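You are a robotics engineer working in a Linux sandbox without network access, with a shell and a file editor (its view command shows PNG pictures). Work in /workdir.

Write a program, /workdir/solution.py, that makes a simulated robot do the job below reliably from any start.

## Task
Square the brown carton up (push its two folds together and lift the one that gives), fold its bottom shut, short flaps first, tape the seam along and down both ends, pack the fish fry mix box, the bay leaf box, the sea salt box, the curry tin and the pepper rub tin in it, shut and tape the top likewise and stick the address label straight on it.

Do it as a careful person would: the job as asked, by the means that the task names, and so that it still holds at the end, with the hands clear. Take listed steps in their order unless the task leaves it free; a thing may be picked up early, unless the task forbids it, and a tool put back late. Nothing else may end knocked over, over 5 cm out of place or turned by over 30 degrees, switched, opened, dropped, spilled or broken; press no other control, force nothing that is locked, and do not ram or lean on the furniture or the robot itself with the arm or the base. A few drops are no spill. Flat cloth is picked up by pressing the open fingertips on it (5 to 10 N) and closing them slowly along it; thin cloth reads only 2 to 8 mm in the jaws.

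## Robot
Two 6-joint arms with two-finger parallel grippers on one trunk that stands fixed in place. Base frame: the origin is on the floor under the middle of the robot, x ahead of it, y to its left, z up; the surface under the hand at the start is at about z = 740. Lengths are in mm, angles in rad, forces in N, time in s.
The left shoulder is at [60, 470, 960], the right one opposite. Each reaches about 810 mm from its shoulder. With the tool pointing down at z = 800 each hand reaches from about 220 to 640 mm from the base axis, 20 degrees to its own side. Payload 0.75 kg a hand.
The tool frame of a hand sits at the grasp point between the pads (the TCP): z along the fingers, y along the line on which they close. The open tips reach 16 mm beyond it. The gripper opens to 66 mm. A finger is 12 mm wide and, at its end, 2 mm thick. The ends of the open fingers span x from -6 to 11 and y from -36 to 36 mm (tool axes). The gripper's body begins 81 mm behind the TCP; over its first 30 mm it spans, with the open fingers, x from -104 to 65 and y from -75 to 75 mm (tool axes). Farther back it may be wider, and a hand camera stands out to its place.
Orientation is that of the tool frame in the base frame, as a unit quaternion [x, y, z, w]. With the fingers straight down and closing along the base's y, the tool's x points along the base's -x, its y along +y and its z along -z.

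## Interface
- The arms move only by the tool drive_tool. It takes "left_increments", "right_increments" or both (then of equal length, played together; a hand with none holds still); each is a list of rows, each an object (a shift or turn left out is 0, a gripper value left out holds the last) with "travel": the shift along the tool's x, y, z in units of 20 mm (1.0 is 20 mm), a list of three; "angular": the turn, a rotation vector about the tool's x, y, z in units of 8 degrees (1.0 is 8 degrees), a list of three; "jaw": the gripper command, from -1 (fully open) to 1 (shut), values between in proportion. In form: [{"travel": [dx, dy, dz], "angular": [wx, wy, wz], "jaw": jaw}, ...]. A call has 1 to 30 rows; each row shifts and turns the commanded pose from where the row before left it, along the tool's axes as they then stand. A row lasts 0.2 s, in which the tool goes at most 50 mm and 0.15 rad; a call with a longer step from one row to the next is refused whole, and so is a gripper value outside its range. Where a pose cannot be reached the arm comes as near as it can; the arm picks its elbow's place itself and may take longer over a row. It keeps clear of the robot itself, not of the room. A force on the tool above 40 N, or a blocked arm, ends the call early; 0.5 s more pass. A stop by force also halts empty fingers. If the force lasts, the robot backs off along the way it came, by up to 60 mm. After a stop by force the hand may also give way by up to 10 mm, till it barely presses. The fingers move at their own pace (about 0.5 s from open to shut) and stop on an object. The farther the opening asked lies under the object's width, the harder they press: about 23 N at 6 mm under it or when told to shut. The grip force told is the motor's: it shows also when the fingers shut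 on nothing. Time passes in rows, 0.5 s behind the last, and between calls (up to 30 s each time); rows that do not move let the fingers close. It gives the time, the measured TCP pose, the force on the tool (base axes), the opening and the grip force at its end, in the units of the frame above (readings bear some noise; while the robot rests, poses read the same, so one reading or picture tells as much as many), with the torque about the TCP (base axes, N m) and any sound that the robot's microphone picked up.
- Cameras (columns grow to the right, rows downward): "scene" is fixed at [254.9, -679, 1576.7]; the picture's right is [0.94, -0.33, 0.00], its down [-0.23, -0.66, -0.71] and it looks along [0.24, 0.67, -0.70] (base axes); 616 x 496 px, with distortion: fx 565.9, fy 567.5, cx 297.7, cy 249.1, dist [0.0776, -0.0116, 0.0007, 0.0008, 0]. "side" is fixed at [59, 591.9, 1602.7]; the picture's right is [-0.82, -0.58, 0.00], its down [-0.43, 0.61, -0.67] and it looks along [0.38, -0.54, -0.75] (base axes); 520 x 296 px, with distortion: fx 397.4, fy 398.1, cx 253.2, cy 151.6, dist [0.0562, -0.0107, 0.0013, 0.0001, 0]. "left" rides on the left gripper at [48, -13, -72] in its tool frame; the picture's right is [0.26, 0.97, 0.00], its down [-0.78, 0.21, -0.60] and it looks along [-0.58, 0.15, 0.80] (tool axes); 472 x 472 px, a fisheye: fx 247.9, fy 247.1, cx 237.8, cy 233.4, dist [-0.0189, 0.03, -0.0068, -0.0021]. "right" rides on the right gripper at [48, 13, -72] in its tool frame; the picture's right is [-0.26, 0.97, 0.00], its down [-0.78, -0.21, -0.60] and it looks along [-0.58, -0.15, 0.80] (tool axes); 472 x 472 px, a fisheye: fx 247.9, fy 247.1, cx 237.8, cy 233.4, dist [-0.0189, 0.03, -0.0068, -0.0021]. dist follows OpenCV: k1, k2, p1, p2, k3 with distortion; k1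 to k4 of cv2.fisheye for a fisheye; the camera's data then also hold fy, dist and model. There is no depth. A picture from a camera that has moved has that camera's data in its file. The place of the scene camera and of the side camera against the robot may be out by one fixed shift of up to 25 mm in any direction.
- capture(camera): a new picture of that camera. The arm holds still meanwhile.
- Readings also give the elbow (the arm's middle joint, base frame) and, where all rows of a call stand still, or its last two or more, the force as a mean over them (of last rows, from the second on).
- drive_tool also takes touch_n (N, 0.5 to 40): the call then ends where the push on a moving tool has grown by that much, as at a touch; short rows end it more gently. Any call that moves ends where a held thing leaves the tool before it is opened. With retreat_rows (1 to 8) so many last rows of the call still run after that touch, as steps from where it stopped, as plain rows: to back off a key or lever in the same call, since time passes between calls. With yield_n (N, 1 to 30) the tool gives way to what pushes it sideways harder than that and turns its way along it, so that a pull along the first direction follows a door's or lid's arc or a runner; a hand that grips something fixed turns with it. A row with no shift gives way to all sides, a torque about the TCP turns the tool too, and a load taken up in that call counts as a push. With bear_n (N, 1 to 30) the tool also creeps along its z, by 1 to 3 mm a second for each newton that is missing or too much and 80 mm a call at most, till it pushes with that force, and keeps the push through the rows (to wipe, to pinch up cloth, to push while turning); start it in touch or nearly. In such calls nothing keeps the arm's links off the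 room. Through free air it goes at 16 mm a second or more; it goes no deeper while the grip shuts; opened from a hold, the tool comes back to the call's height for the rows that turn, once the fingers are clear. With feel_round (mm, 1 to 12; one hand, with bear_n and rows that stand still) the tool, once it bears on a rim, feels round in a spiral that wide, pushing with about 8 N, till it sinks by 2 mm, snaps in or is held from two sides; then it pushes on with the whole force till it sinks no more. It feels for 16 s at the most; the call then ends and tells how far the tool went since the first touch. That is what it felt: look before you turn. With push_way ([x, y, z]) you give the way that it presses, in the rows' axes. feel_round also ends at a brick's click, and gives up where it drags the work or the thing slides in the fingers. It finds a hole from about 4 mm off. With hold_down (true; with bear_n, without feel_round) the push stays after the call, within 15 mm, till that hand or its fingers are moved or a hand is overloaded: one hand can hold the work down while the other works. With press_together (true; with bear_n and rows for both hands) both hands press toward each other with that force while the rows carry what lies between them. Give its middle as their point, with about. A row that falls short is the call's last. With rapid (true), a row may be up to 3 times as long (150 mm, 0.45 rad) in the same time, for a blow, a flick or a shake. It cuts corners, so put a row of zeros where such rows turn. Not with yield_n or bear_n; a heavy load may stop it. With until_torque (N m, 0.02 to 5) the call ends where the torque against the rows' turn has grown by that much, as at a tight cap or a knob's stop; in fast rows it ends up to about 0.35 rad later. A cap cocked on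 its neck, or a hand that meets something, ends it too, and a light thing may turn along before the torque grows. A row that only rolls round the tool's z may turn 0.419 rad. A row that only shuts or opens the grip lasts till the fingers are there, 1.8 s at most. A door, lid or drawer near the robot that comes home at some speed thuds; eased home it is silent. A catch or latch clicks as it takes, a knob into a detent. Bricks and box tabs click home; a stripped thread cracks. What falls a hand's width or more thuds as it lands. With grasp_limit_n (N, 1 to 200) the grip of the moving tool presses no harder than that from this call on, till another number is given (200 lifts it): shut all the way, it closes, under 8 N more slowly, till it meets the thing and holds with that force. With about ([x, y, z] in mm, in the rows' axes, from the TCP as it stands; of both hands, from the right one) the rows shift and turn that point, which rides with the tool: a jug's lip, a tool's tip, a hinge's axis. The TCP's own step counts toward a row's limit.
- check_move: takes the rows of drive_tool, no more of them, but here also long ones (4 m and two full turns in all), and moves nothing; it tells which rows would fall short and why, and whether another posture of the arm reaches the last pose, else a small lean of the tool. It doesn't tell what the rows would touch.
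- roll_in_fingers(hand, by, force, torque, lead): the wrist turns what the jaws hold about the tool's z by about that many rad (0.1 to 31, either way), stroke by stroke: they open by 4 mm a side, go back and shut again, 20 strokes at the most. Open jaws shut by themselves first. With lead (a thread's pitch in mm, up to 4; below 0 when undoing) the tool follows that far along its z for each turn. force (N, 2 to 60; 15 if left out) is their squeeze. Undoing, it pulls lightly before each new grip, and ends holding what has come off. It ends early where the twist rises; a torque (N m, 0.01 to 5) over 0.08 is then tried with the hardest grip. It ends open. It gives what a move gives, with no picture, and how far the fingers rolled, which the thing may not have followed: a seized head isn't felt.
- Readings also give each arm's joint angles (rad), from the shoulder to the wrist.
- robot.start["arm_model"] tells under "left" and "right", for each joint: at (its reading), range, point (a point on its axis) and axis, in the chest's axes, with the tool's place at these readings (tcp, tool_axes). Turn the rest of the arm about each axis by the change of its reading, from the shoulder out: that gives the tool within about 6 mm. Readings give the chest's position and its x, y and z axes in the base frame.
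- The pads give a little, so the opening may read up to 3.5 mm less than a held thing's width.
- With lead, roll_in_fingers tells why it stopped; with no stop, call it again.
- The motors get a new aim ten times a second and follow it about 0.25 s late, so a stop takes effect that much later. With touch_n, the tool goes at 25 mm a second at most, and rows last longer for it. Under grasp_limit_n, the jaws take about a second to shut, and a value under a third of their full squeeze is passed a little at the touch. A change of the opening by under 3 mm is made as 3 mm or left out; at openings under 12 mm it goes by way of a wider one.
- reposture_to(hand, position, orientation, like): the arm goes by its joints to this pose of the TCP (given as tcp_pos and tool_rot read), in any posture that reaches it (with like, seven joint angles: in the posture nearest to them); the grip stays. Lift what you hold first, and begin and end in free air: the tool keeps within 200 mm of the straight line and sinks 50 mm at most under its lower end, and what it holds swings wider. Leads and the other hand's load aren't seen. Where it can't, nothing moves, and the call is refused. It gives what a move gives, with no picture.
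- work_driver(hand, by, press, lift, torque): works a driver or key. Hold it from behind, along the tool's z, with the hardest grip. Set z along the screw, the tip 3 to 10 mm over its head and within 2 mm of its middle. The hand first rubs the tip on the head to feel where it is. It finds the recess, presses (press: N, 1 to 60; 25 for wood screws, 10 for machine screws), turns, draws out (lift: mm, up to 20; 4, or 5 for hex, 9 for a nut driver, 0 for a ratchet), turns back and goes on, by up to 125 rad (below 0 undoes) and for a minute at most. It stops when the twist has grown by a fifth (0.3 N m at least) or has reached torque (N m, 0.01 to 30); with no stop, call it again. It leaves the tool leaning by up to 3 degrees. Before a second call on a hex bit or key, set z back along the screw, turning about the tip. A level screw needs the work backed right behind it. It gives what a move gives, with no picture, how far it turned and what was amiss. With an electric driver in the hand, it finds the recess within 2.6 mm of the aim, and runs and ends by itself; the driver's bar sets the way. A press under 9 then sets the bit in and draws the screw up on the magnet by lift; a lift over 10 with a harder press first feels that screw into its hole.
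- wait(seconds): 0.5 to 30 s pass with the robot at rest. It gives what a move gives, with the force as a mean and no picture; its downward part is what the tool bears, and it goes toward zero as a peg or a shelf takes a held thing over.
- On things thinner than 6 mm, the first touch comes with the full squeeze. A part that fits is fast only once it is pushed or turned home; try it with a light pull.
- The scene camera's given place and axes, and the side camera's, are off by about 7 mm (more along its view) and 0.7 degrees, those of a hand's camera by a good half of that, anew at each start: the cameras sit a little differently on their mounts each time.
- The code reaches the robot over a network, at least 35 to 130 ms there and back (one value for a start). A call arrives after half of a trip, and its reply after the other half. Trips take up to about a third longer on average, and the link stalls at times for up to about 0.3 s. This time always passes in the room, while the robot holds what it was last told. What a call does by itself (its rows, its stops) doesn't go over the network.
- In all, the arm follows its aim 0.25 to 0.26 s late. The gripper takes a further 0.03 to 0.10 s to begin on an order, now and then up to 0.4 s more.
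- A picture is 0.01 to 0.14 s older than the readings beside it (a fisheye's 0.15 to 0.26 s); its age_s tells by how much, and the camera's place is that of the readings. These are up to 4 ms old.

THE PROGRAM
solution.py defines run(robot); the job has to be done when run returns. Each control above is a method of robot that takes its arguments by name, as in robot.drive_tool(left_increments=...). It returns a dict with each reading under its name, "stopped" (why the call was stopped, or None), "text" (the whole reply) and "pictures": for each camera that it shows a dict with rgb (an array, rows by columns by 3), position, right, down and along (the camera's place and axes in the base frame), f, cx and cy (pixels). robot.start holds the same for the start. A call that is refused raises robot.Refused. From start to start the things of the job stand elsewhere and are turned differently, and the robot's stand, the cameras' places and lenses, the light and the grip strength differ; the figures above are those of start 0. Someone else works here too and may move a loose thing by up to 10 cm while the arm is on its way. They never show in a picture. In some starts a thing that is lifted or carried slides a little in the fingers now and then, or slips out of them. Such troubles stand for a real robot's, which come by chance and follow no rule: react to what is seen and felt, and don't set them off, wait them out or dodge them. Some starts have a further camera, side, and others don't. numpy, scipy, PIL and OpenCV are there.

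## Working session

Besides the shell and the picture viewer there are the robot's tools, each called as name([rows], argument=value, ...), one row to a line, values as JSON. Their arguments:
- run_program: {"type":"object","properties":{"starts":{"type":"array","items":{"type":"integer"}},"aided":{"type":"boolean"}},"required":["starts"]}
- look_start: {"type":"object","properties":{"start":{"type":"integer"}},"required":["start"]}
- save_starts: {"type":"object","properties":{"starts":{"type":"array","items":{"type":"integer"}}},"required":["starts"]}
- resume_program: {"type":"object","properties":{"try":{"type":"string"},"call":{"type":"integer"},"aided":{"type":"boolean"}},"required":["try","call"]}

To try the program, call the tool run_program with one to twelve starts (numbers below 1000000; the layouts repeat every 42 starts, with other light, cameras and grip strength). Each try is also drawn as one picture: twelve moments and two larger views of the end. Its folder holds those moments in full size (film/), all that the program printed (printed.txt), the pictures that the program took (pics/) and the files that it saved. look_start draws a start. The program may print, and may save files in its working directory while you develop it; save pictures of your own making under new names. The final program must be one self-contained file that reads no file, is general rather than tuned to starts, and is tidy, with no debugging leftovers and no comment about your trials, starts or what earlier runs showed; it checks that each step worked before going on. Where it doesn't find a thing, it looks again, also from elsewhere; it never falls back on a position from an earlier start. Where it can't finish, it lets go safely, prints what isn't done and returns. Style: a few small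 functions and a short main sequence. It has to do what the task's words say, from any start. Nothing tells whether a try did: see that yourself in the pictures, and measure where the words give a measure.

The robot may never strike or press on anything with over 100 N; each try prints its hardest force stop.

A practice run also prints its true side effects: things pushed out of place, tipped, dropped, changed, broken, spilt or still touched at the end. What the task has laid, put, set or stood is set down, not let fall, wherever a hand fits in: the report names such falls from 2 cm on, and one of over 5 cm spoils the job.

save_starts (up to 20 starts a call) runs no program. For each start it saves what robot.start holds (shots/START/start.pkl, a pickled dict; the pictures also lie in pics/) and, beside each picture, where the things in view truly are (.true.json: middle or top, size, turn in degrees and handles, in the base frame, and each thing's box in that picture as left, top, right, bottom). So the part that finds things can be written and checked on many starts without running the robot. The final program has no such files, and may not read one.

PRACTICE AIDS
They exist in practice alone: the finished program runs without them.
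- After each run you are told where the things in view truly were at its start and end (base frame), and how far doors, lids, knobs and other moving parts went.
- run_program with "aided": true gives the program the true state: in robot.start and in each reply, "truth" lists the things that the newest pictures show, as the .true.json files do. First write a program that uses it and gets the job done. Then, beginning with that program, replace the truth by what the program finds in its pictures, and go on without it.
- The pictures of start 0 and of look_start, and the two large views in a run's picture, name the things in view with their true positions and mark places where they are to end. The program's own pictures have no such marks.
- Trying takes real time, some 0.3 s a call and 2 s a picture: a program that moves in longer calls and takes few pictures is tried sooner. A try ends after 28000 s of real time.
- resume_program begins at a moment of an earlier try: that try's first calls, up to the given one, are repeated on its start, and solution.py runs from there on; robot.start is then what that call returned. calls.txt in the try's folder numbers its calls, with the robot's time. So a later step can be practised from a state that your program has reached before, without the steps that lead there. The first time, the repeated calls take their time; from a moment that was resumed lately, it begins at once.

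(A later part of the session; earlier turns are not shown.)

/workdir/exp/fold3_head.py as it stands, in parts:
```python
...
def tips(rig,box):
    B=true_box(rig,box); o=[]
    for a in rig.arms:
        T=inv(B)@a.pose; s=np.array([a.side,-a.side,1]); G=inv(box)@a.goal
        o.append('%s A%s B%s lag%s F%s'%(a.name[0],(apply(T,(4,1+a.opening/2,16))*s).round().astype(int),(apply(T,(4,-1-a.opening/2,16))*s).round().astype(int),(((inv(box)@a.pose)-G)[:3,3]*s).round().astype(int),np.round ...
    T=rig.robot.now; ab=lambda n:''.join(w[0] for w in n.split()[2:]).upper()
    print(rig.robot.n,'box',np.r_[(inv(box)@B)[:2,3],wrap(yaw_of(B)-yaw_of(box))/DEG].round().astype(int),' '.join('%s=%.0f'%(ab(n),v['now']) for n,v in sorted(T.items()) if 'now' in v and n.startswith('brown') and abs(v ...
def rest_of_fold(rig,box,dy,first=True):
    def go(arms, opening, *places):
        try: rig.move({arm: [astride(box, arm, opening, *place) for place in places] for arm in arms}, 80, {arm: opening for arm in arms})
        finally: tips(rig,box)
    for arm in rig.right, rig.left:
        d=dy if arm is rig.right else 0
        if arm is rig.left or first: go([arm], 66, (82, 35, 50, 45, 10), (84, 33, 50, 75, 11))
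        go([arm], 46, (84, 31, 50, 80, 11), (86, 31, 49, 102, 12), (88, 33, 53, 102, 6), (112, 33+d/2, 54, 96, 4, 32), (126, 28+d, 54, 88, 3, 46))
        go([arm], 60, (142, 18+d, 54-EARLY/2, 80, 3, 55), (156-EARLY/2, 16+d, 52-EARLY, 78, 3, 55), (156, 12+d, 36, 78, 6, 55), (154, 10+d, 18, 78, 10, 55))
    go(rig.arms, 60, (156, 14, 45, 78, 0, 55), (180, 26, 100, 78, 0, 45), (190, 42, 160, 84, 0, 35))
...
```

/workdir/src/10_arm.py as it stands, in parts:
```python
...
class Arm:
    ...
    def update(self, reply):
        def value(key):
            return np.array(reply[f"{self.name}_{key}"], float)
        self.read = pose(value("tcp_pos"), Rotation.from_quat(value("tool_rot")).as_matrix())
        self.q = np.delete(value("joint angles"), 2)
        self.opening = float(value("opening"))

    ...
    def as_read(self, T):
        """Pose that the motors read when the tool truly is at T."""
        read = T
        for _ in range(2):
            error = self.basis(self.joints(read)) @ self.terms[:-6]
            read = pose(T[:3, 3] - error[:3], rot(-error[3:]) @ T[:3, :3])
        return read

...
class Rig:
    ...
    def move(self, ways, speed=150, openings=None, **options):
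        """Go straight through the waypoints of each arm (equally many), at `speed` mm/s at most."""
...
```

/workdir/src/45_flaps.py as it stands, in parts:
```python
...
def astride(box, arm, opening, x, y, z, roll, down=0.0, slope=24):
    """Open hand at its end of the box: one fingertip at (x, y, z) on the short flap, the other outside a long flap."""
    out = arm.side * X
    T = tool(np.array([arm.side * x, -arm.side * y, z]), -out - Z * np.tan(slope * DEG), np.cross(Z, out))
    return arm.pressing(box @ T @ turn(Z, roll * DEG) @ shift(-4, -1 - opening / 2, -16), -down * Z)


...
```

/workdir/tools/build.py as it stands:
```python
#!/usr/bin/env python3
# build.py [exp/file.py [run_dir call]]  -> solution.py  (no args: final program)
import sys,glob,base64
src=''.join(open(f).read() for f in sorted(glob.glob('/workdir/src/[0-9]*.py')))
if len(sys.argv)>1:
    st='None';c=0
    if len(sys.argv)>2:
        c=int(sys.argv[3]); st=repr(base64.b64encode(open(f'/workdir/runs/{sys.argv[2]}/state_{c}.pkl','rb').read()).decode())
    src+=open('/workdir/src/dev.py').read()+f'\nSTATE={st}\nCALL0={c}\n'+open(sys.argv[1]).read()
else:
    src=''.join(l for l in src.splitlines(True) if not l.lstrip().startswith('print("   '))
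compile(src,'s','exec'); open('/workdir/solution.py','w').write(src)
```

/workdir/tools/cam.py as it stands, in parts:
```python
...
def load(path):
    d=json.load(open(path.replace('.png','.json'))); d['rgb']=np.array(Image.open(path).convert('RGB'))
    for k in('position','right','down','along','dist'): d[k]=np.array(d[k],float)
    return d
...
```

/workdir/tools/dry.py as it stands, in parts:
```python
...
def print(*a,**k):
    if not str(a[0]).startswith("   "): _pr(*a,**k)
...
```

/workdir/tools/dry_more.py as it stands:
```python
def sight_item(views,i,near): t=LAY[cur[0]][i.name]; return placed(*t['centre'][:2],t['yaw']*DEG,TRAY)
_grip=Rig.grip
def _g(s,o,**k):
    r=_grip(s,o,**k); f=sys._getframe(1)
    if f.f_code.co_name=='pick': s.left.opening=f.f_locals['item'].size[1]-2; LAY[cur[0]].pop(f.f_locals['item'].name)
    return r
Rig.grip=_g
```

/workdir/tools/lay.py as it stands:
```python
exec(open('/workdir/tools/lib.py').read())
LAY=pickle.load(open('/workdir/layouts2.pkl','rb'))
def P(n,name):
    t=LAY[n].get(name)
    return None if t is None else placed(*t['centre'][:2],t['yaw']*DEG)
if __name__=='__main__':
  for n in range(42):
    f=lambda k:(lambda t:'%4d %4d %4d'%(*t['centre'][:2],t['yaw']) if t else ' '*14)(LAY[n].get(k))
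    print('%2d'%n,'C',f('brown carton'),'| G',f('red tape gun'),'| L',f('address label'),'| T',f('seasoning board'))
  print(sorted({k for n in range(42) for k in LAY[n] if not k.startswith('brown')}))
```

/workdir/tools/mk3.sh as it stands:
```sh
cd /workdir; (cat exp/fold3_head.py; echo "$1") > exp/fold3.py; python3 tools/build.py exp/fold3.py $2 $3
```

```bash
cd /workdir && cut -c1-230 $(ls -d runs/*/ | tail -1)out.txt | head -9; grep " box (" runs/122_start355/out.txt | cut -c1-120
```

```text
113 box [ 1 -4  1] FBF=35 LBF=89 RBF=87 l A[85 43 56] B[ 76 107  76] lag[ 3 11 42] F[-9 11 21] r A[84 32 53] B[ 59  51 111] lag[ -4 -10  25] F[-2 -1 18]
114 box [ 0 -6  0] FBF=54 LBF=89 RBF=88 l A[86 43 56] B[ 78 106  76] lag[ 3 13 42] F[-4  8 21] r A[119  45  50] B[85 47 84] lag[-8  4  2] F[-2  0  4]
115 box [ 0 -9  2] FBF=90 LBF=90 RBF=90 l A[85 43 56] B[ 76 106  76] lag[ 3 14 42] F[-3  6 21] r A[143  32  17] B[93 45 53] lag[-15  -1  17] F[ 0  2 16]
116 box [ -1 -14   1] BBF=38 FBF=90 LBF=90 RBF=90 l A[85 27 53] B[ 60  46 111] lag[-3 10 46] F[ 3 -1 23] r A[144  32  16] B[94 44 53] lag[-14  -5  17] F[ 1  4 13]
117 box [  3 -10   2] BBF=65 FBF=90 LBF=90 RBF=90 l A[129  26  50] B[94 27 84] lag[5 5 7] F[-6  6  4] r A[146  32  16] B[96 44 53] lag[-15  -2  17] F[ 0  3 15]
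118 box [  3 -11   2] BBF=90 FBF=90 LBF=90 RBF=90 l A[154   6  19] B[104  18  54] lag[-5  8 34] F[ 1  1 20] r A[146  32  16] B[96 44 53] lag[-14  -3  17] F[ 1  5 14]
119 box [  9 -11   7] BBF=47 FBF=49 LBF=87 RBF=87 l A[178  50 145] B[141  53 195] lag[  1  -3 -15] F[ 1 -1 -3] r A[188  80 151] B[153  82 202] lag[-1  2 -9] F[-1  0 -5]
== CHECKPOINT end call 119 t 228.9
   rss 97 cpu 1
102 box (406 -100 95)->(405 -104 94) q[0.59, 0.58, 0.57] err [ 0 -4  1] C [318.6, -108.8, 876.0] -87.0 90 LW=93
106 box (405 -104 94)->(405 -104 93) q[0.61, 0.56, 0.56] err [ 0 -4  0] C [318.6, -108.8, 876.0] -87.0 90 LW=93
116 box (405 -104 93)->(409 -100 92) q[0.52, 0.49, 0.52] err [ 1  4 -1] C [321.6, -105.8, 876.0] -87.0 90 LBF=41 LW=89 R
153 box (409 -100 92)->(412 -107 95) q[0.61, 0.59, 0.59] err [-1 -4  0] C [326.6, -114.8, 876.0] -84.0 90 BBF=46 FBF=52 
```

```bash
cd /workdir && python3 - <<'EOF'
import pickle
for d in ('126','127','128'):
  for n,name,r in pickle.load(open(f'runs/{d}_start378/log.pkl','rb'))[:2]:
    c=[t for t in r.get('truth',[]) if t['name']=='brown carton']
    print(d,n,r['time_s'],r['left_tcp_pos'],r['right_tcp_pos'],r['right_tool_rot'],r['right_contact_force'],r['right_opening'],r['right_grip_force'],c and (c[0]['centre'],c[0]['yaw']))
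EOF
cat >> exp/fold3_head.py <<'EOF'
def third(rig,job,box,places,opening=60):
    for a in rig.arms: a.update(rig.robot.start)
    L,R=rig.arms
    L.aim=L.as_read(astride(box,L,66,80,38,50,20,9)); R.aim=R.as_read(astride(box,R,46,126,28,54,88,3,46)); tips(rig,box)
    for group in places:
        rig.move({R:[astride(box,R,opening,*p) for p in group]},80,{R:opening}); tips(rig,box)
OLD=((142, 18, 54, 80, 3, 55), (156, 16, 52, 78, 3, 55), (156, 12, 36, 78, 6, 55), (154, 10, 18, 78, 10, 55))
EOF
sh tools/mk3.sh "def experiment(rig,job): third(rig,job,placed(418,-100,93*DEG,BOTTOM_UP),[OLD])" 122_start378 113
```

```text
126 114 214.6 [497.0, 3.1, 944.0] [381.0, -212.3, 948.6] [0.924, 0.106, 0.001, -0.366] [-4.1, 0.2, 3.3] 46.6 2.3 ([339.0, -106.0, 876.0], -86.0)
126 115 216.8 [497.9, 3.2, 943.8] [401.9, -231.9, 918.6] [0.938, 0.191, 0.031, -0.288] [1.5, 0.8, 15.1] 61.0 4.4 ([344.0, -106.0, 876.0], -84.0)
127 114 214.6 [497.4, 2.9, 944.0] [389.1, -209.5, 948.5] [0.923, 0.11, -0.001, -0.369] [-5.2, 0.2, 3.8] 46.4 1.7 ([339.0, -107.0, 876.0], -86.0)
127 115 216.9 [498.4, 3.1, 943.7] [408.7, -229.4, 918.0] [0.937, 0.195, 0.029, -0.289] [0.0, 0.0, 15.6] 61.9 4.7 ([340.0, -107.0, 876.0], -86.0)
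128 114 214.6 [497.1, 3.3, 944.0] [376.1, -213.6, 948.6] [0.924, 0.108, 0.0, -0.367] [-4.2, -0.5, 3.5] 46.6 2.3 ([339.0, -106.0, 876.0], -86.0)
128 115 216.8 [499.2, 3.4, 943.8] [396.4, -230.2, 918.6] [0.937, 0.191, 0.031, -0.289] [0.1, 0.8, 15.8] 61.2 4.5 ([346.0, -106.0, 876.0], -84.0)
```

resume_program(try="121_start378", call=128, aided=true)

```text
start 378: the program ran to its end; ended at 217 s after 1 calls; force stops 0; side effects: parcel gun was pushed out of place; parcel is still touched; parcel left bottom is still touched; parcel front bottom is still touched; picture: runs/130_start378/film.png
truly, at the start (base frame, mm): brown carton middle [369.0, -12.0, 742.0], turned -65.0 degrees; fish fry mix box middle [595.0, 417.0, 772.0], turned -20.0 degrees; brown carton inside top [329.0, -30.0, 828.0], turned -65.0 degrees; bay leaf box middle [510.0, 344.0, 767.0], turned -20.0 degrees; sea salt box middle [568.0, 217.0, 769.0], turned -20.0 degrees; curry tin middle [607.0, 304.0, 772.0], turned -23.0 degrees; pepper rub tin middle [471.0, 257.0, 772.0], turned -23.0 degrees; address label middle [654.0, -402.0, 815.0], turned -87.0 degrees; seasoning board middle [558.0, 330.0, 746.0], turned -23.0 degrees; brown carton left bottom flap middle [273.0, -17.0, 749.0], turned to 0.0 degrees (shut 90.0, open 0.0); brown carton left top flap middle [437.0, 57.0, 749.0], turned to 0.0 degrees (shut 90.0, open 0.0); brown carton front bottom flap middle [284.0, -51.0, 742.0], turned to 0.0 degrees (shut 90.0, open 0.0); brown carton left wall middle [355.0, 20.0, 749.0], turned to 2.0 degrees (shut 90.0, open 0.0); brown carton front top flap middle [455.0, 27.0, 742.0], turned to 0.0 degrees (shut 90.0, open 0.0); brown carton back bottom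 flap middle [354.0, -205.0, 752.0], turned to 0.0 degrees (shut 90.0, open 0.0); brown carton back wall middle [440.0, -167.0, 752.0], turned to 178.0 degrees (shut 90.0, open 0.0)
truly, at the end (base frame, mm): brown carton middle [377.0, -130.0, 876.0], turned -71.0 degrees; fish fry mix box middle [595.0, 417.0, 772.0], turned -20.0 degrees; brown carton inside top [459.0, -102.0, 921.0], turned -71.0 degrees; bay leaf box middle [510.0, 344.0, 767.0], turned -20.0 degrees; curry tin middle [607.0, 304.0, 772.0], turned -23.0 degrees; address label middle [654.0, -402.0, 815.0], turned -87.0 degrees; brown carton left bottom flap middle [433.0, -31.0, 924.0], turned to 89.1 degrees (shut 90.0, open 0.0); brown carton back bottom flap middle [544.0, -79.0, 970.0], turned to -0.1 degrees (shut 90.0, open 0.0); brown carton left wall middle [421.0, 11.0, 876.0], turned to 87.7 degrees (shut 90.0, open 0.0); brown carton right bottom flap middle [488.0, -179.0, 930.0], turned to 80.0 degrees (shut 90.0, open 0.0); brown carton right wall middle [500.0, -220.0, 876.0], turned to 87.7 degrees (shut 90.0, open 0.0); brown carton back wall middle [544.0, -79.0, 876.0], turned to 92.3 degrees (shut 90.0, open 0.0); brown carton front bottom flap middle [396.0, -124.0, 966.0], turned to 26.1 degrees (shut 90.0, open 0.0); brown carton right top flap middle [500.0, -220.0, 786.0], turned to 0.0 degrees (shut 90.0, open 0.0); brown carton left top flap middle [421.0, 11.0, 786.0], turned to -0.9 degrees (shut 90.0, open 0.0); brown carton front top flap middle [375.0, -131.0, 783.0], turned to -2.9 degrees (shut 90.0, open 0.0)
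truly, parts that move: brown carton left bottom flap turns from 90 (shut) to 0 (open) degrees: 0 at the start, 0 to 89.1 on the way, 89.1 at the end; brown carton left top flap turns from 90 (shut) to 0 (open) degrees: 0 at the start, -0.9 to 0 on the way, -0.9 at the end; brown carton front bottom flap turns from 90 (shut) to 0 (open) degrees: 0 at the start, 0 to 57.8 on the way, 26.1 at the end; brown carton left wall turns from 90 (shut) to 0 (open) degrees: 2 at the start, 2 to 91.5 on the way, 87.7 at the end; brown carton front top flap turns from 90 (shut) to 0 (open) degrees: 0 at the start, -2.9 to 0 on the way, -2.9 at the end; brown carton back bottom flap turns from 90 (shut) to 0 (open) degrees: 0 at the start, -0.1 to 0 on the way, -0.1 at the end; brown carton back wall turns from 90 (shut) to 0 (open) degrees: 178 at the start, 88.5 to 178 on the way, 92.3 at the end; brown carton right bottom flap turns from 90 (shut) to 0 (open) degrees: 88.8 at the start, 80 to 88.8 on the way, 80 at the end
```

```bash
cd /workdir && cut -c1-230 $(ls -d runs/*/ | tail -1)out.txt | head -9
```

```text
113 box [-3 -3  1] FBF=58 LBF=89 RBF=89 l A[87 43 56] B[ 78 107  76] lag[ 1 10 43] F[-5  6 20] r A[114  40  50] B[80 42 85] lag[-9  5  2] F[-4  1  3]
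114 box [ -6 -40  16] FBF=26 LBF=89 RBF=80 l A[84 34 56] B[60 93 76] lag[ 1 14 42] F[ 0  2 19] r A[123  93  14] B[71 93 50] lag[-8 -1 15] F[-6 -4 16]
== CHECKPOINT end call 114 t 216.8
   rss 96 cpu 1
min slack {}
```

```bash
cd /workdir && sh tools/mk3.sh "def experiment(rig,job):
    P=np.array([(126,28,54,88,3,46)]+list(OLD),float); W=[tuple(a+(b-a)*t) for a,b in zip(P,P[1:]) for t in (0.5,1)]
    third(rig,job,placed(418,-100,93*DEG,BOTTOM_UP),[[w] for w in W])" 122_start378 113
```

```text
(no output)
```

resume_program(try="121_start378", call=128, aided=true)

```text
start 378: the program ran to its end; ended at 222 s after 8 calls; force stops 0; side effects: parcel gun was pushed out of place; parcel front bottom is still touched; parcel left bottom is still touched; picture: runs/131_start378/film.png
truly, at the start (base frame, mm): brown carton middle [369.0, -12.0, 742.0], turned -65.0 degrees; fish fry mix box middle [595.0, 417.0, 772.0], turned -20.0 degrees; brown carton inside top [329.0, -30.0, 828.0], turned -65.0 degrees; bay leaf box middle [510.0, 344.0, 767.0], turned -20.0 degrees; sea salt box middle [568.0, 217.0, 769.0], turned -20.0 degrees; curry tin middle [607.0, 304.0, 772.0], turned -23.0 degrees; pepper rub tin middle [471.0, 257.0, 772.0], turned -23.0 degrees; address label middle [654.0, -402.0, 815.0], turned -87.0 degrees; seasoning board middle [558.0, 330.0, 746.0], turned -23.0 degrees; brown carton left bottom flap middle [273.0, -17.0, 749.0], turned to 0.0 degrees (shut 90.0, open 0.0); brown carton left top flap middle [437.0, 57.0, 749.0], turned to 0.0 degrees (shut 90.0, open 0.0); brown carton front bottom flap middle [284.0, -51.0, 742.0], turned to 0.0 degrees (shut 90.0, open 0.0); brown carton left wall middle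 [355.0, 20.0, 749.0], turned to 2.0 degrees (shut 90.0, open 0.0); brown carton front top flap middle [455.0, 27.0, 742.0], turned to 0.0 degrees (shut 90.0, open 0.0); brown carton back bottom flap middle [354.0, -205.0, 752.0], turned to 0.0 degrees (shut 90.0, open 0.0); brown carton back wall middle [440.0, -167.0, 752.0], turned to 178.0 degrees (shut 90.0, open 0.0)
truly, at the end (base frame, mm): brown carton middle [347.0, -111.0, 876.0], turned -82.0 degrees; fish fry mix box middle [595.0, 417.0, 772.0], turned -20.0 degrees; brown carton inside top [433.0, -99.0, 921.0], turned -82.0 degrees; bay leaf box middle [510.0, 344.0, 767.0], turned -20.0 degrees; curry tin middle [607.0, 304.0, 772.0], turned -23.0 degrees; pepper rub tin middle [471.0, 257.0, 772.0], turned -23.0 degrees; address label middle [654.0, -402.0, 815.0], turned -87.0 degrees; brown carton right wall middle [450.0, -223.0, 876.0], turned to 87.7 degrees (shut 90.0, open 0.0); brown carton right bottom flap middle [445.0, -180.0, 923.0], turned to 89.8 degrees (shut 90.0, open 0.0); brown carton left bottom flap middle [421.0, -25.0, 923.0], turned to 89.8 degrees (shut 90.0, open 0.0); brown carton back bottom flap middle [520.0, -94.0, 970.0], turned to 0.0 degrees (shut 90.0, open 0.0); brown carton left wall middle [417.0, 18.0, 876.0], turned to 87.7 degrees (shut 90.0, open 0.0); brown carton back wall middle [520.0, -94.0, 876.0], turned to 92.3 degrees (shut 90.0, open 0.0); brown carton front bottom flap middle [390.0, -105.0, 927.0], turned to 90.1 degrees (shut 90.0, open 0.0); brown carton right top flap middle [449.0, -223.0, 786.0], turned to 0.0 degrees (shut 90.0, open 0.0); brown carton left top flap middle [417.0, 19.0, 786.0], turned to -0.9 degrees (shut 90.0, open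 0.0)
truly, parts that move: brown carton left bottom flap turns from 90 (shut) to 0 (open) degrees: 0 at the start, 0 to 89.8 on the way, 89.8 at the end; brown carton left top flap turns from 90 (shut) to 0 (open) degrees: 0 at the start, -0.9 to 0 on the way, -0.9 at the end; brown carton front bottom flap turns from 90 (shut) to 0 (open) degrees: 0 at the start, 0 to 90.1 on the way, 90.1 at the end; brown carton left wall turns from 90 (shut) to 0 (open) degrees: 2 at the start, 2 to 91.5 on the way, 87.7 at the end; brown carton front top flap turns from 90 (shut) to 0 (open) degrees: 0 at the start, 0 to 0 on the way, 0 at the end; brown carton back bottom flap turns from 90 (shut) to 0 (open) degrees: 0 at the start, 0 to 0 on the way, 0 at the end; brown carton back wall turns from 90 (shut) to 0 (open) degrees: 178 at the start, 88.5 to 178 on the way, 92.3 at the end; brown carton right bottom flap turns from 90 (shut) to 0 (open) degrees: 88.8 at the start, 85.6 to 89.8 on the way, 89.8 at the end
```

```bash
cd /workdir && cut -c1-230 $(ls -d runs/*/ | tail -1)out.txt | head -10
```

```text
113 box [-3 -3  1] FBF=58 LBF=89 RBF=89 l A[87 43 56] B[ 78 107  76] lag[ 1 10 43] F[-5  6 20] r A[114  40  50] B[80 42 85] lag[-9  5  2] F[-4  1  3]
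114 box [-3 -4  1] FBF=52 LBF=89 RBF=89 l A[86 43 56] B[ 78 107  76] lag[ 1 11 43] F[-4  6 21] r A[121  37  50] B[75 44 90] lag[-9  7  2] F[-7  0  3]
115 box [-3 -4  1] FBF=56 LBF=89 RBF=89 l A[86 44 56] B[ 78 107  76] lag[ 1 11 43] F[-4  5 20] r A[132  31  50] B[83 42 86] lag[-7  5  2] F[-7 -2  1]
116 box [-3 -4  1] FBF=56 LBF=89 RBF=89 l A[86 44 56] B[ 78 107  76] lag[ 1 11 43] F[-4  5 21] r A[135  31  49] B[86 43 85] lag[-11   6   2] F[-6  0  3]
117 box [ -3 -12   4] FBF=51 LBF=89 RBF=86 l A[84 41 56] B[ 72 103  76] lag[ 1 11 43] F[-4  6 21] r A[142  42  50] B[93 52 85] lag[-9  1  3] F[0 1 3]
118 box [ -3 -13   4] FBF=53 LBF=89 RBF=86 l A[84 41 56] B[ 72 103  76] lag[ 1 12 42] F[-2  4 21] r A[142  42  46] B[92 52 82] lag[-10   2  11] F[-1  1 11]
119 box [ -3 -13   4] FBF=62 LBF=89 RBF=87 l A[84 41 56] B[ 72 104  76] lag[ 1 12 43] F[-3  4 21] r A[141  40  37] B[91 51 73] lag[-11   1  12] F[-6  0 10]
120 box [ -3 -13   4] FBF=78 LBF=90 RBF=89 l A[84 41 56] B[ 72 103  76] lag[ 1 12 43] F[-3  4 21] r A[142  37  25] B[91 46 62] lag[-11  -3  14] F[ 2  4 11]
121 box [ -3 -13   4] FBF=90 LBF=90 RBF=90 l A[84 41 56] B[ 72 103  76] lag[ 1 12 42] F[-3  4 20] r A[142  35  17] B[91 45 53] lag[-12  -4  18] F[ 1  0 18]
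== CHECKPOINT end call 121 t 221.6
```

```bash
cd /workdir && cat >> exp/fold3_head.py <<'EOF'
def third2(rig,job,box,groups):
    for a in rig.arms: a.update(rig.robot.start)
    L,R=rig.arms
    L.aim=L.as_read(astride(box,L,66,80,38,50,20,9)); R.aim=R.as_read(astride(box,R,46,126,28,54,88,3,46)); tips(rig,box)
    for opening,*group in groups:
        rig.move({R:[astride(box,R,opening,*p) for p in group]},80,{R:opening}); tips(rig,box)
EOF
sh tools/mk3.sh "def experiment(rig,job):
    third2(rig,job,placed(418,-100,93*DEG,BOTTOM_UP),[(46,(140,18,52,80,3,55)),(60,(152,14,42,78,4,55),(156,12,32,78,6,55),(154,10,18,78,10,55))])" 122_start378 113
```

```text
(no output)
```

resume_program(try="121_start378", call=128, aided=true)

```text
start 378: the program ran to its end; ended at 219 s after 3 calls; force stops 0; side effects: parcel gun was pushed out of place; parcel front bottom is still touched; parcel left bottom is still touched; picture: runs/132_start378/film.png
truly, at the start (base frame, mm): brown carton middle [369.0, -12.0, 742.0], turned -65.0 degrees; fish fry mix box middle [595.0, 417.0, 772.0], turned -20.0 degrees; brown carton inside top [329.0, -30.0, 828.0], turned -65.0 degrees; bay leaf box middle [510.0, 344.0, 767.0], turned -20.0 degrees; sea salt box middle [568.0, 217.0, 769.0], turned -20.0 degrees; curry tin middle [607.0, 304.0, 772.0], turned -23.0 degrees; pepper rub tin middle [471.0, 257.0, 772.0], turned -23.0 degrees; address label middle [654.0, -402.0, 815.0], turned -87.0 degrees; seasoning board middle [558.0, 330.0, 746.0], turned -23.0 degrees; brown carton left bottom flap middle [273.0, -17.0, 749.0], turned to 0.0 degrees (shut 90.0, open 0.0); brown carton left top flap middle [437.0, 57.0, 749.0], turned to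 0.0 degrees (shut 90.0, open 0.0); brown carton front bottom flap middle [284.0, -51.0, 742.0], turned to 0.0 degrees (shut 90.0, open 0.0); brown carton left wall middle [355.0, 20.0, 749.0], turned to 2.0 degrees (shut 90.0, open 0.0); brown carton front top flap middle [455.0, 27.0, 742.0], turned to 0.0 degrees (shut 90.0, open 0.0); brown carton back bottom flap middle [354.0, -205.0, 752.0], turned to 0.0 degrees (shut 90.0, open 0.0); brown carton back wall middle [440.0, -167.0, 752.0], turned to 178.0 degrees (shut 90.0, open 0.0)
truly, at the end (base frame, mm): brown carton middle [341.0, -111.0, 876.0], turned -85.0 degrees; fish fry mix box middle [595.0, 417.0, 772.0], turned -20.0 degrees; brown carton inside top [427.0, -104.0, 921.0], turned -85.0 degrees; bay leaf box middle [510.0, 344.0, 767.0], turned -20.0 degrees; curry tin middle [607.0, 304.0, 772.0], turned -23.0 degrees; pepper rub tin middle [471.0, 257.0, 772.0], turned -23.0 degrees; address label middle [654.0, -402.0, 815.0], turned -87.0 degrees; brown carton right bottom flap middle [433.0, -182.0, 923.0], turned to 90.0 degrees (shut 90.0, open 0.0); brown carton right wall middle [438.0, -225.0, 876.0], turned to 90.5 degrees (shut 90.0, open 0.0); brown carton left bottom flap middle [421.0, -25.0, 923.0], turned to 90.0 degrees (shut 90.0, open 0.0); brown carton back bottom flap middle [514.0, -95.0, 970.0], turned to 0.0 degrees (shut 90.0, open 0.0); brown carton left wall middle [417.0, 18.0, 876.0], turned to 90.5 degrees (shut 90.0, open 0.0); brown carton back wall middle [514.0, -95.0, 876.0], turned to 89.5 degrees (shut 90.0, open 0.0); brown carton front bottom flap middle [384.0, -108.0, 927.0], turned to 90.2 degrees (shut 90.0, open 0.0); brown carton right top flap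 middle [437.0, -225.0, 786.0], turned to 0.0 degrees (shut 90.0, open 0.0); brown carton left top flap middle [417.0, 19.0, 786.0], turned to -0.9 degrees (shut 90.0, open 0.0)
truly, parts that move: brown carton left bottom flap turns from 90 (shut) to 0 (open) degrees: 0 at the start, 0 to 90 on the way, 90 at the end; brown carton left top flap turns from 90 (shut) to 0 (open) degrees: 0 at the start, -0.9 to 0 on the way, -0.9 at the end; brown carton front bottom flap turns from 90 (shut) to 0 (open) degrees: 0 at the start, 0 to 90.2 on the way, 90.2 at the end; brown carton left wall turns from 90 (shut) to 0 (open) degrees: 2 at the start, 2 to 91.5 on the way, 90.5 at the end; brown carton front top flap turns from 90 (shut) to 0 (open) degrees: 0 at the start, 0 to 0 on the way, 0 at the end; brown carton back bottom flap turns from 90 (shut) to 0 (open) degrees: 0 at the start, 0 to 0 on the way, 0 at the end; brown carton back wall turns from 90 (shut) to 0 (open) degrees: 178 at the start, 88.5 to 178 on the way, 89.5 at the end; brown carton right bottom flap turns from 90 (shut) to 0 (open) degrees: 88.8 at the start, 88.8 to 90 on the way, 90 at the end
```

```bash
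cd /workdir && cut -c1-230 $(ls -d runs/*/ | tail -1)out.txt | head -6; cat tools/dry.py | head -50
```

```text
113 box [-3 -3  1] FBF=58 LBF=89 RBF=89 l A[87 43 56] B[ 78 107  76] lag[ 1 10 43] F[-5  6 20] r A[114  40  50] B[80 42 85] lag[-9  5  2] F[-4  1  3]
  [114] STOPPED stopped in row 3 (right hand): the held thing left the tool; the commanded 
115 box [-3 -5  1] FBF=64 LBF=89 RBF=89 l A[87 43 56] B[ 78 106  76] lag[ 1 12 43] F[-4  6 18] r A[128  32  49] B[89 40 77] lag[-10   5   3] F[-2  2  2]
116 box [-3 -7  2] FBF=90 LBF=90 RBF=90 l A[86 43 56] B[ 76 106  76] lag[ 0 12 43] F[-4  5 18] r A[143  26  17] B[92 38 53] lag[-12  -2  18] F[ 0  2 16]
== CHECKPOINT end call 116 t 218.6
   rss 96 cpu 1
import os; os.environ['OMP_NUM_THREADS']=os.environ['OPENBLAS_NUM_THREADS']='1'
# dry run over all layouts: slack per function
import sys,io,contextlib
exec(open('/workdir/tools/lay.py').read().split("if __name__")[0]); exec(open('/workdir/tools/clear.py').read())
class Dry:
    Refused=RuntimeError
    def __init__(s,n): s.start=Fake(n).start; s.n=0; s.t=0
def Bag(): return SimpleNamespace(gun_places=[], unpacked=list(ITEMS), places={})
SL={}; HIT={}; WHY={}; HP=hand_pts(66)[::5]; cur=[0]; KO={}
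def play(s,aims,openings=None,**o):
    f=sys._getframe(1)
    while f.f_code.co_name in('move','swing','settle','grip','lift','go','<lambda>','views_from','looks','find','find_box','close_in','reach_box'): f=f.f_back
    for arm,way in aims.items():
        key=f.f_code.co_name+':%d'%f.f_lineno+arm.name[0].upper(); qs=[arm.solve(T) for T in [arm.aim]+way]
        v=min(arm.slack(T) for T in way)
        if all(q is not None for q in qs) and np.abs(np.diff(qs,axis=0)).max()>.6: v=min(v,-0.5)
        if v<0.15:
            q=arm.solve(min(way,key=arm.slack)); WHY[key,cur[0]]='far' if q is None else ['-1','-2','-3','-4','-5','-6','+1','+2','+3','+4','+5','+6','elb','wr'][np.argmin(np.r_[q-LOW,HIGH-q,q[2]-.4,q[4]-.2])]
        SL.setdefault(key,{}); SL[key][cur[0]]=min(v,SL[key].get(cur[0],9))
        c=min(min(np.maximum(p[:,0]-172,p[:,2]-836).min(),p[p.shape[0]//2:,2].min()-740) for p in [apply(T,HP) for T in way[::2]])
        KO.setdefault(key,{}); KO[key][cur[0]]=min(c,KO[key].get(cur[0],999))
        for nm,t in LAY[cur[0]].items():
            if (nm.endswith(('box','tin','board','tray')) and not key.startswith(('pick',)) and not key.startswith('_g:4L')) or nm=='address label' and 'label' not in key:
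                h=np.array(t['size'])/2; O=placed(*t['centre'][:2],t['yaw']*DEG,t['centre'][2]); lo,hi=(-h,h) if nm!='address label' else ((-66,-57,-75),(66,105,0))
                for T in way[::2]+way[-1:]:
                    if np.linalg.norm((T-O)[:3,3])<380:
                        c=sd_box(apply(T,HP),O,lo,hi).min()
                        if c<10: HIT.setdefault(key,{}); HIT[key][cur[0],nm[:6]]=min(round(c),HIT[key].get((cur[0],nm[:6]),99))
        if BOX[0] and sys._getframe(1).f_code.co_name=='swing':
            Q=hand_pts(max(arm.opening,22))[::4]
            if key.startswith('set_in') and arm.name=='left': Q=np.vstack([Q,apply(inv(item_grip(f.f_locals['item'],f.f_locals['slot'])),item_shape(f.f_locals['item']).points[::4])])
            if key.startswith(('tape_seam','lay_gun')) and arm.name=='right': Q=np.vstack([Q,apply(inv(WORK_GRIP),np.vstack([GUN.points[::9],ROLLER+(0,0,29),ROLLER-(0,0,29)]))])
            c=min(sd_box(apply(T,Q),*b).min() for T in way for b in BOX[0].values())
            if c<12: HIT.setdefault(key,{}); HIT[key][cur[0],'BOX']=min(round(c),HIT[key].get((cur[0],'BOX'),99))
        arm.aim=arm.read=way[-1]; arm.q=qs[-1] if qs[-1] is not None else arm.q
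        if openings and arm in openings: arm.opening=max(openings[arm],22); arm.shut=openings[arm]==0
    s.robot.t+=0.2*len(way)+0.7
    s.sounds+=['rip']+['snap']*(f.f_code.co_name=='cut')
    if 'touch_n' in o: arm.aim=arm.read=shift(z=15)@arm.aim
    return 'touch_n' in o
Rig.play=play; Rig.note=lambda s,r:None; Rig.rest=lambda s:None; Rig.look=lambda s,c:None; Dry.wait=lambda s,**k:None
BOX=[None]
def lying(views,shape,g,*a):
    n=shape.name[4:]
    if n=='tape gun' and not hasattr(lying,'seen'): lying.seen=1; return g@placed(*np.random.uniform(-40,40,2),np.random.uniform(-25,25)*DEG,0)
    if n=='address label' and abs(g[2,3]-740)<1: return P(cur[0],n)
    if n=='box' and CARRIED: CARRIED.pop(); return placed(g[0,3]+8,g[1,3]+6,yaw_of(g)-4.5*DEG,g[2,3])
    return g
CARRIED=[]; _carry=carry_box
def carry_box(*a): _carry(*a); CARRIED.append(1)
```

```bash
cd /workdir && python3 - <<'EOF'
s=open('exp/fold3_head.py').read()
a=s.index("        go([arm], 60, (142, 18+d"); b=s.index("\n",a)
s=s[:a]+"        go([arm], 50, (140, 18+d, 52, 80, 3, 55))\n        go([arm], 60, (152, 14+d, 42, 78, 4, 55), (156, 12+d, 32, 78, 6, 55), (154, 10+d, 18, 78, 10, 55))"+s[b:]
open('exp/fold3_head.py','w').write(s)
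EOF
sh tools/mk3.sh "def experiment(rig,job): exact(rig,job,10,placed(418,-100,93*DEG,BOTTOM_UP))" 122_start378 113
```

```text
(no output)
```

resume_program(try="121_start378", call=127, aided=true)

```text
start 378: the program ran to its end; ended at 222 s after 5 calls; force stops 0; side effects: parcel gun was pushed out of place; parcel is still touched; parcel back bottom is still touched; parcel front bottom is still touched; picture: runs/133_start378/film.png
truly, at the start (base frame, mm): brown carton middle [369.0, -12.0, 742.0], turned -65.0 degrees; fish fry mix box middle [595.0, 417.0, 772.0], turned -20.0 degrees; brown carton inside top [329.0, -30.0, 828.0], turned -65.0 degrees; bay leaf box middle [510.0, 344.0, 767.0], turned -20.0 degrees; sea salt box middle [568.0, 217.0, 769.0], turned -20.0 degrees; curry tin middle [607.0, 304.0, 772.0], turned -23.0 degrees; pepper rub tin middle [471.0, 257.0, 772.0], turned -23.0 degrees; address label middle [654.0, -402.0, 815.0], turned -87.0 degrees; seasoning board middle [558.0, 330.0, 746.0], turned -23.0 degrees; brown carton left bottom flap middle [273.0, -17.0, 749.0], turned to 0.0 degrees (shut 90.0, open 0.0); brown carton left top flap middle [437.0, 57.0, 749.0], turned to 0.0 degrees (shut 90.0, open 0.0); brown carton front bottom flap middle [284.0, -51.0, 742.0], turned to 0.0 degrees (shut 90.0, open 0.0); brown carton left wall middle [355.0, 20.0, 749.0], turned to 2.0 degrees (shut 90.0, open 0.0); brown carton front top flap middle [455.0, 27.0, 742.0], turned to 0.0 degrees (shut 90.0, open 0.0); brown carton back bottom flap middle [354.0, -205.0, 752.0], turned to 0.0 degrees (shut 90.0, open 0.0); brown carton back wall middle [440.0, -167.0, 752.0], turned to 178.0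 degrees (shut 90.0, open 0.0)
truly, at the end (base frame, mm): brown carton middle [369.0, -123.0, 876.0], turned -74.0 degrees; fish fry mix box middle [595.0, 417.0, 772.0], turned -20.0 degrees; brown carton inside top [452.0, -99.0, 922.0], turned -74.0 degrees; bay leaf box middle [510.0, 344.0, 767.0], turned -20.0 degrees; curry tin middle [607.0, 304.0, 772.0], turned -23.0 degrees; pepper rub tin middle [471.0, 257.0, 772.0], turned -23.0 degrees; address label middle [654.0, -402.0, 815.0], turned -87.0 degrees; brown carton left bottom flap middle [430.0, -22.0, 927.0], turned to 85.7 degrees (shut 90.0, open 0.0); brown carton back bottom flap middle [518.0, -77.0, 968.0], turned to 23.6 degrees (shut 90.0, open 0.0); brown carton right bottom flap middle [473.0, -174.0, 930.0], turned to 81.8 degrees (shut 90.0, open 0.0); brown carton right wall middle [487.0, -214.0, 877.0], turned to 90.8 degrees (shut 90.0, open 0.0); brown carton left wall middle [418.0, 19.0, 877.0], turned to 90.8 degrees (shut 90.0, open 0.0); brown carton front bottom flap middle [377.0, -121.0, 969.0], turned to 11.5 degrees (shut 90.0, open 0.0); brown carton back wall middle [535.0, -72.0, 878.0], turned to 89.2 degrees (shut 90.0, open 0.0); brown carton right top flap middle [487.0, -214.0, 787.0], turned to 0.0 degrees (shut 90.0, open 0.0); brown carton front top flap middle [368.0, -123.0, 783.0], turned to -3.0 degrees (shut 90.0, open 0.0)
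truly, parts that move: brown carton left bottom flap turns from 90 (shut) to 0 (open) degrees: 0 at the start, 0 to 89.3 on the way, 85.7 at the end; brown carton left top flap turns from 90 (shut) to 0 (open) degrees: 0 at the start, -0.9 to 0 on the way, -0.9 at the end; brown carton front bottom flap turns from 90 (shut) to 0 (open) degrees: 0 at the start, 0 to 51.4 on the way, 11.5 at the end; brown carton left wall turns from 90 (shut) to 0 (open) degrees: 2 at the start, 2 to 90.8 on the way, 90.8 at the end; brown carton front top flap turns from 90 (shut) to 0 (open) degrees: 0 at the start, -5.5 to 0 on the way, -3 at the end; brown carton back bottom flap turns from 90 (shut) to 0 (open) degrees: 0 at the start, -0.4 to 23.6 on the way, 23.6 at the end; brown carton back wall turns from 90 (shut) to 0 (open) degrees: 178 at the start, 89.2 to 178 on the way, 89.2 at the end; brown carton right bottom flap turns from 90 (shut) to 0 (open) degrees: 87.2 at the start, 79.6 to 87.4 on the way, 81.8 at the end
```

```bash
cd /workdir && cut -c1-230 $(ls -d runs/*/ | tail -1)out.txt | head -12
sh tools/mk3.sh "def experiment(rig,job): exact(rig,job,0,placed(409,-100,92*DEG,BOTTOM_UP))" 122_start355 112
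```

```text
113 box [ 1 -4  1] FBF=35 LBF=89 RBF=87 l A[85 43 56] B[ 76 107  76] lag[ 3 11 42] F[-9 11 21] r A[84 32 53] B[ 59  51 111] lag[ -4 -10  25] F[-2 -1 18]
114 box [ 0 -6  0] FBF=51 LBF=89 RBF=87 l A[86 43 56] B[ 78 106  76] lag[ 3 12 42] F[-5  8 21] r A[119  50  50] B[85 52 84] lag[-8  5  2] F[-4 -1  3]
115 box [ -2 -14   4] FBF=46 LBF=89 RBF=85 l A[84 42 56] B[ 72 105  76] lag[ 2 13 42] F[-3  5 21] r A[130  59  47] B[87 65 78] lag[-6  6  1] F[-8 -3  1]
116 box [ -6 -34  13] FBF=25 LBF=89 RBF=80 l A[85 36 56] B[64 96 76] lag[ 2 14 42] F[ 0  1 19] r A[126  90  15] B[74 93 50] lag[-9 -1 15] F[-4 -4 16]
117 box [ -2 -37  12] BBF=22 FBF=11 FTF=-6 LBF=88 RBF=81 l A[93 51 53] B[ 66  68 111] lag[13 38 46] F[15 -6 22] r A[131  89  14] B[79 93 50] lag[-10  -2  15] F[-4 -2 14]
  [118] STOPPED stopped in row 5 (left hand): the arm was blocked (hand on something outsid
118 box [  1 -32  13] BBF=24 FBF=12 FTF=-3 LBF=86 RBF=82 l A[89 60 57] B[ 69  69 105] lag[0 0 0] F[-3  0  0] r A[130  90  15] B[79 93 51] lag[0 0 0] F[-2  0  2]
118 FAILED C [367.1, -122.8, 876.0] -74.0 89 BBF=24 FBF=12 FTF=-3 LBF=86 LW=91 RBF=82
   line 1828, in experiment
   line 1814, in exact
   line 1806, in rest_of_fold
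   line 1801, in go
```

resume_program(try="120_start355", call=128, aided=true)

```text
start 355: the program ran to its end; ended at 213 s after 7 calls; force stops 0; side effects: parcel gun was pushed out of place; parcel back bottom is still touched; picture: runs/134_start355/film.png
truly, at the start (base frame, mm): brown carton middle [343.0, 149.0, 742.0], turned -67.0 degrees; fish fry mix box middle [622.0, 418.0, 772.0], turned -88.0 degrees; brown carton inside top [302.0, 131.0, 828.0], turned -67.0 degrees; bay leaf box middle [523.0, 469.0, 767.0], turned -88.0 degrees; sea salt box middle [426.0, 368.0, 769.0], turned -88.0 degrees; curry tin middle [521.0, 364.0, 772.0], turned -91.0 degrees; pepper rub tin middle [428.0, 473.0, 772.0], turned -91.0 degrees; address label middle [651.0, -309.0, 815.0], turned -94.0 degrees; brown carton back bottom flap middle [324.0, -44.0, 752.0], turned to 0.0 degrees (shut 90.0, open 0.0); brown carton back wall middle [411.0, -7.0, 752.0], turned to 178.0 degrees (shut 90.0, open 0.0); brown carton back top flap middle [497.0, 30.0, 752.0], turned to 0.0 degrees (shut 90.0, open 0.0); brown carton front bottom flap middle [257.0, 112.0, 742.0], turned to 0.0 degrees (shut 90.0, open 0.0); brown carton left bottom flap middle [247.0, 146.0, 749.0], turned to 0.0 degrees (shut 90.0, open 0.0); brown carton left wall middle [330.0, 181.0, 749.0], turned to 2.0 degrees (shut 90.0, open 0.0); brown carton front top flap middle [430.0, 186.0, 742.0], turned to 0.0 degrees (shut 90.0, open 0.0); brown carton left top flap middle [412.0, 217.0, 749.0], turned to 0.0 degrees (shut 90.0, open 0.0)
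truly, at the end (base frame, mm): brown carton middle [376.0, -129.0, 876.0], turned -72.0 degrees; fish fry mix box middle [622.0, 418.0, 772.0], turned -88.0 degrees; brown carton inside top [458.0, -102.0, 921.0], turned -72.0 degrees; bay leaf box middle [523.0, 469.0, 767.0], turned -88.0 degrees; sea salt box middle [426.0, 368.0, 769.0], turned -88.0 degrees; curry tin middle [521.0, 364.0, 772.0], turned -91.0 degrees; pepper rub tin middle [428.0, 473.0, 772.0], turned -91.0 degrees; address label middle [651.0, -309.0, 815.0], turned -94.0 degrees; brown carton left bottom flap middle [435.0, -24.0, 924.0], turned to 88.4 degrees (shut 90.0, open 0.0); brown carton back bottom flap middle [515.0, -78.0, 962.0], turned to 35.7 degrees (shut 90.0, open 0.0); brown carton left wall middle [421.0, 17.0, 877.0], turned to 91.9 degrees (shut 90.0, open 0.0); brown carton right bottom flap middle [480.0, -175.0, 928.0], turned to 83.2 degrees (shut 90.0, open 0.0); brown carton right wall middle [494.0, -216.0, 877.0], turned to 91.9 degrees (shut 90.0, open 0.0); brown carton front bottom flap middle [378.0, -128.0, 970.0], turned to 3.5 degrees (shut 90.0, open 0.0); brown carton back wall middle [540.0, -71.0, 877.0], turned to 88.1 degrees (shut 90.0, open 0.0); brown carton right top flap middle [494.0, -216.0, 787.0], turned to -0.0 degrees (shut 90.0, open 0.0)
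truly, parts that move: brown carton back bottom flap turns from 90 (shut) to 0 (open) degrees: 0 at the start, 0 to 35.7 on the way, 35.7 at the end; brown carton back wall turns from 90 (shut) to 0 (open) degrees: 178 at the start, 45 to 178 on the way, 88.1 at the end; brown carton back top flap turns from 90 (shut) to 0 (open) degrees: 0 at the start, -0.7 to 9 on the way, 1 at the end; brown carton front bottom flap turns from 90 (shut) to 0 (open) degrees: 0 at the start, 0 to 55 on the way, 3.5 at the end; brown carton left bottom flap turns from 90 (shut) to 0 (open) degrees: 0 at the start, 0 to 89.8 on the way, 88.4 at the end; brown carton left wall turns from 90 (shut) to 0 (open) degrees: 2 at the start, 2 to 135 on the way, 91.9 at the end; brown carton front top flap turns from 90 (shut) to 0 (open) degrees: 0 at the start, -6.3 to 5.9 on the way, -2 at the end; brown carton left top flap turns from 90 (shut) to 0 (open) degrees: 0 at the start, -1.1 to 0 on the way, -1 at the end
```

```bash
cd /workdir && cut -c1-230 $(ls -d runs/*/ | tail -1)out.txt | head -12
```

```text
112 box [-4 -3  1] BTF=3 FBF=30 FTF=-1 LBF=90 LTF=-1 l A[88 44 57] B[ 80 108  77] lag[ 2 10 43] F[-9 12 22] r A[82 36 52] B[ 56  56 110] lag[ 0 -6 24] F[-2 -3 18]
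  [113] STOPPED stopped in row 12 (right hand): the held thing left the tool; the commanded
115 box [-10  -6   1] BTF=4 FBF=55 FTF=-2 LBF=89 LTF=-1 l A[90 42 58] B[ 81 106  78] lag[-2 11 44] F[-4  5 18] r A[112  44  49] B[77 45 84] lag[-5  5  2] F[-4  0  3]
116 box [-10 -17   6] BTF=4 FBF=50 FTF=-3 LBF=89 LTF=-1 l A[88 40 58] B[ 74 102  78] lag[-2 12 44] F[-2  2 18] r A[124  55  48] B[81 60 78] lag[-2  5  2] F[-9 -3  3]
117 box [-14 -41  16] BTF=6 FBF=26 FTF=-3 LBF=89 LTF=-1 l A[89 34 57] B[65 92 77] lag[-2 13 43] F[-1  2 19] r A[120  92  14] B[68 91 49] lag[-5 -1 15] F[-5 -4 17]
118 box [-10 -43  15] BBF=27 BTF=9 FBF=8 FTF=-6 LBF=88 LTF=-1 l A[98 46 54] B[ 69  61 113] lag[ 9 33 47] F[11 -5 19] r A[127  95   6] B[75 95 40] lag[-2  1  6] F[-4 -2  8]
  [119] STOPPED stopped in row 7 (left hand): the arm was blocked (hand on something outsid
119 box [ -4 -41  16] BBF=36 BTF=1 FBF=4 FTF=-2 LBF=88 LTF=-1 l A[96 56 54] B[ 77  58 101] lag[0 0 0] F[-6  3  1] r A[128  99   5] B[ 76 100  38] lag[0 0 0] F[1 1 1]
119 FAILED C [368.6, -131.8, 876.0] -72.0 90 BBF=36 BTF=1 FBF=4 FTF=-2 LBF=88 LTF=-1 LW=92
   line 1828, in experiment
   line 1814, in exact
   line 1806, in rest_of_fold
```

```bash
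cd /workdir && sh tools/mk3.sh "def experiment(rig,job): exact(rig,job,-12,placed(409,-100,92*DEG,BOTTOM_UP))" 122_start355 112
```

```text
(no output)
```

resume_program(try="120_start355", call=128, aided=true)

```text
start 355: the program ran to its end; ended at 221 s after 10 calls; force stops 0; side effects: parcel gun was pushed out of place; picture: runs/135_start355/film.png
truly, at the start (base frame, mm): brown carton middle [343.0, 149.0, 742.0], turned -67.0 degrees; fish fry mix box middle [622.0, 418.0, 772.0], turned -88.0 degrees; brown carton inside top [302.0, 131.0, 828.0], turned -67.0 degrees; bay leaf box middle [523.0, 469.0, 767.0], turned -88.0 degrees; sea salt box middle [426.0, 368.0, 769.0], turned -88.0 degrees; curry tin middle [521.0, 364.0, 772.0], turned -91.0 degrees; pepper rub tin middle [428.0, 473.0, 772.0], turned -91.0 degrees; address label middle [651.0, -309.0, 815.0], turned -94.0 degrees; brown carton back bottom flap middle [324.0, -44.0, 752.0], turned to 0.0 degrees (shut 90.0, open 0.0); brown carton back wall middle [411.0, -7.0, 752.0], turned to 178.0 degrees (shut 90.0, open 0.0); brown carton back top flap middle [497.0, 30.0, 752.0], turned to 0.0 degrees (shut 90.0, open 0.0); brown carton front bottom flap middle [257.0, 112.0, 742.0], turned to 0.0 degrees (shut 90.0, open 0.0); brown carton left bottom flap middle [247.0, 146.0, 749.0], turned to 0.0 degrees (shut 90.0, open 0.0); brown carton left wall middle [330.0, 181.0, 749.0], turned to 2.0 degrees (shut 90.0, open 0.0); brown carton front top flap middle [430.0, 186.0, 742.0], turned to 0.0 degrees (shut 90.0, open 0.0); brown carton left top flap middle [412.0, 217.0, 749.0], turned to 0.0 degrees (shut 90.0, open 0.0)
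truly, at the end (base frame, mm): brown carton middle [336.0, -110.0, 876.0], turned -84.0 degrees; fish fry mix box middle [622.0, 418.0, 772.0], turned -88.0 degrees; brown carton inside top [422.0, -101.0, 921.0], turned -84.0 degrees; bay leaf box middle [523.0, 469.0, 767.0], turned -88.0 degrees; sea salt box middle [426.0, 368.0, 769.0], turned -88.0 degrees; curry tin middle [521.0, 364.0, 772.0], turned -91.0 degrees; pepper rub tin middle [428.0, 473.0, 772.0], turned -91.0 degrees; address label middle [651.0, -309.0, 815.0], turned -94.0 degrees; brown carton left bottom flap middle [414.0, -22.0, 925.0], turned to 87.3 degrees (shut 90.0, open 0.0); brown carton right bottom flap middle [430.0, -179.0, 925.0], turned to 87.2 degrees (shut 90.0, open 0.0); brown carton left wall middle [409.0, 20.0, 876.0], turned to 89.9 degrees (shut 90.0, open 0.0); brown carton right wall middle [435.0, -222.0, 876.0], turned to 89.9 degrees (shut 90.0, open 0.0); brown carton front bottom flap middle [368.0, -106.0, 955.0], turned to 49.5 degrees (shut 90.0, open 0.0); brown carton back bottom flap middle [477.0, -95.0, 957.0], turned to 46.8 degrees (shut 90.0, open 0.0); brown carton back wall middle [509.0, -92.0, 876.0], turned to 90.1 degrees (shut 90.0, open 0.0); brown carton left top flap middle [409.0, 21.0, 787.0], turned to -1.0 degrees (shut 90.0, open 0.0)
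truly, parts that move: brown carton back bottom flap turns from 90 (shut) to 0 (open) degrees: 0 at the start, 0 to 90.3 on the way, 46.8 at the end; brown carton back wall turns from 90 (shut) to 0 (open) degrees: 178 at the start, 89.1 to 178 on the way, 90.1 at the end; brown carton back top flap turns from 90 (shut) to 0 (open) degrees: 0 at the start, 0 to 0 on the way, 0 at the end; brown carton front bottom flap turns from 90 (shut) to 0 (open) degrees: 0 at the start, 0 to 90.3 on the way, 49.5 at the end; brown carton left bottom flap turns from 90 (shut) to 0 (open) degrees: 0 at the start, 0 to 90 on the way, 87.3 at the end; brown carton left wall turns from 90 (shut) to 0 (open) degrees: 2 at the start, 2 to 90.9 on the way, 89.9 at the end; brown carton front top flap turns from 90 (shut) to 0 (open) degrees: 0 at the start, 0 to 0 on the way, 0 at the end; brown carton left top flap turns from 90 (shut) to 0 (open) degrees: 0 at the start, -1.1 to 0 on the way, -1 at the end
```

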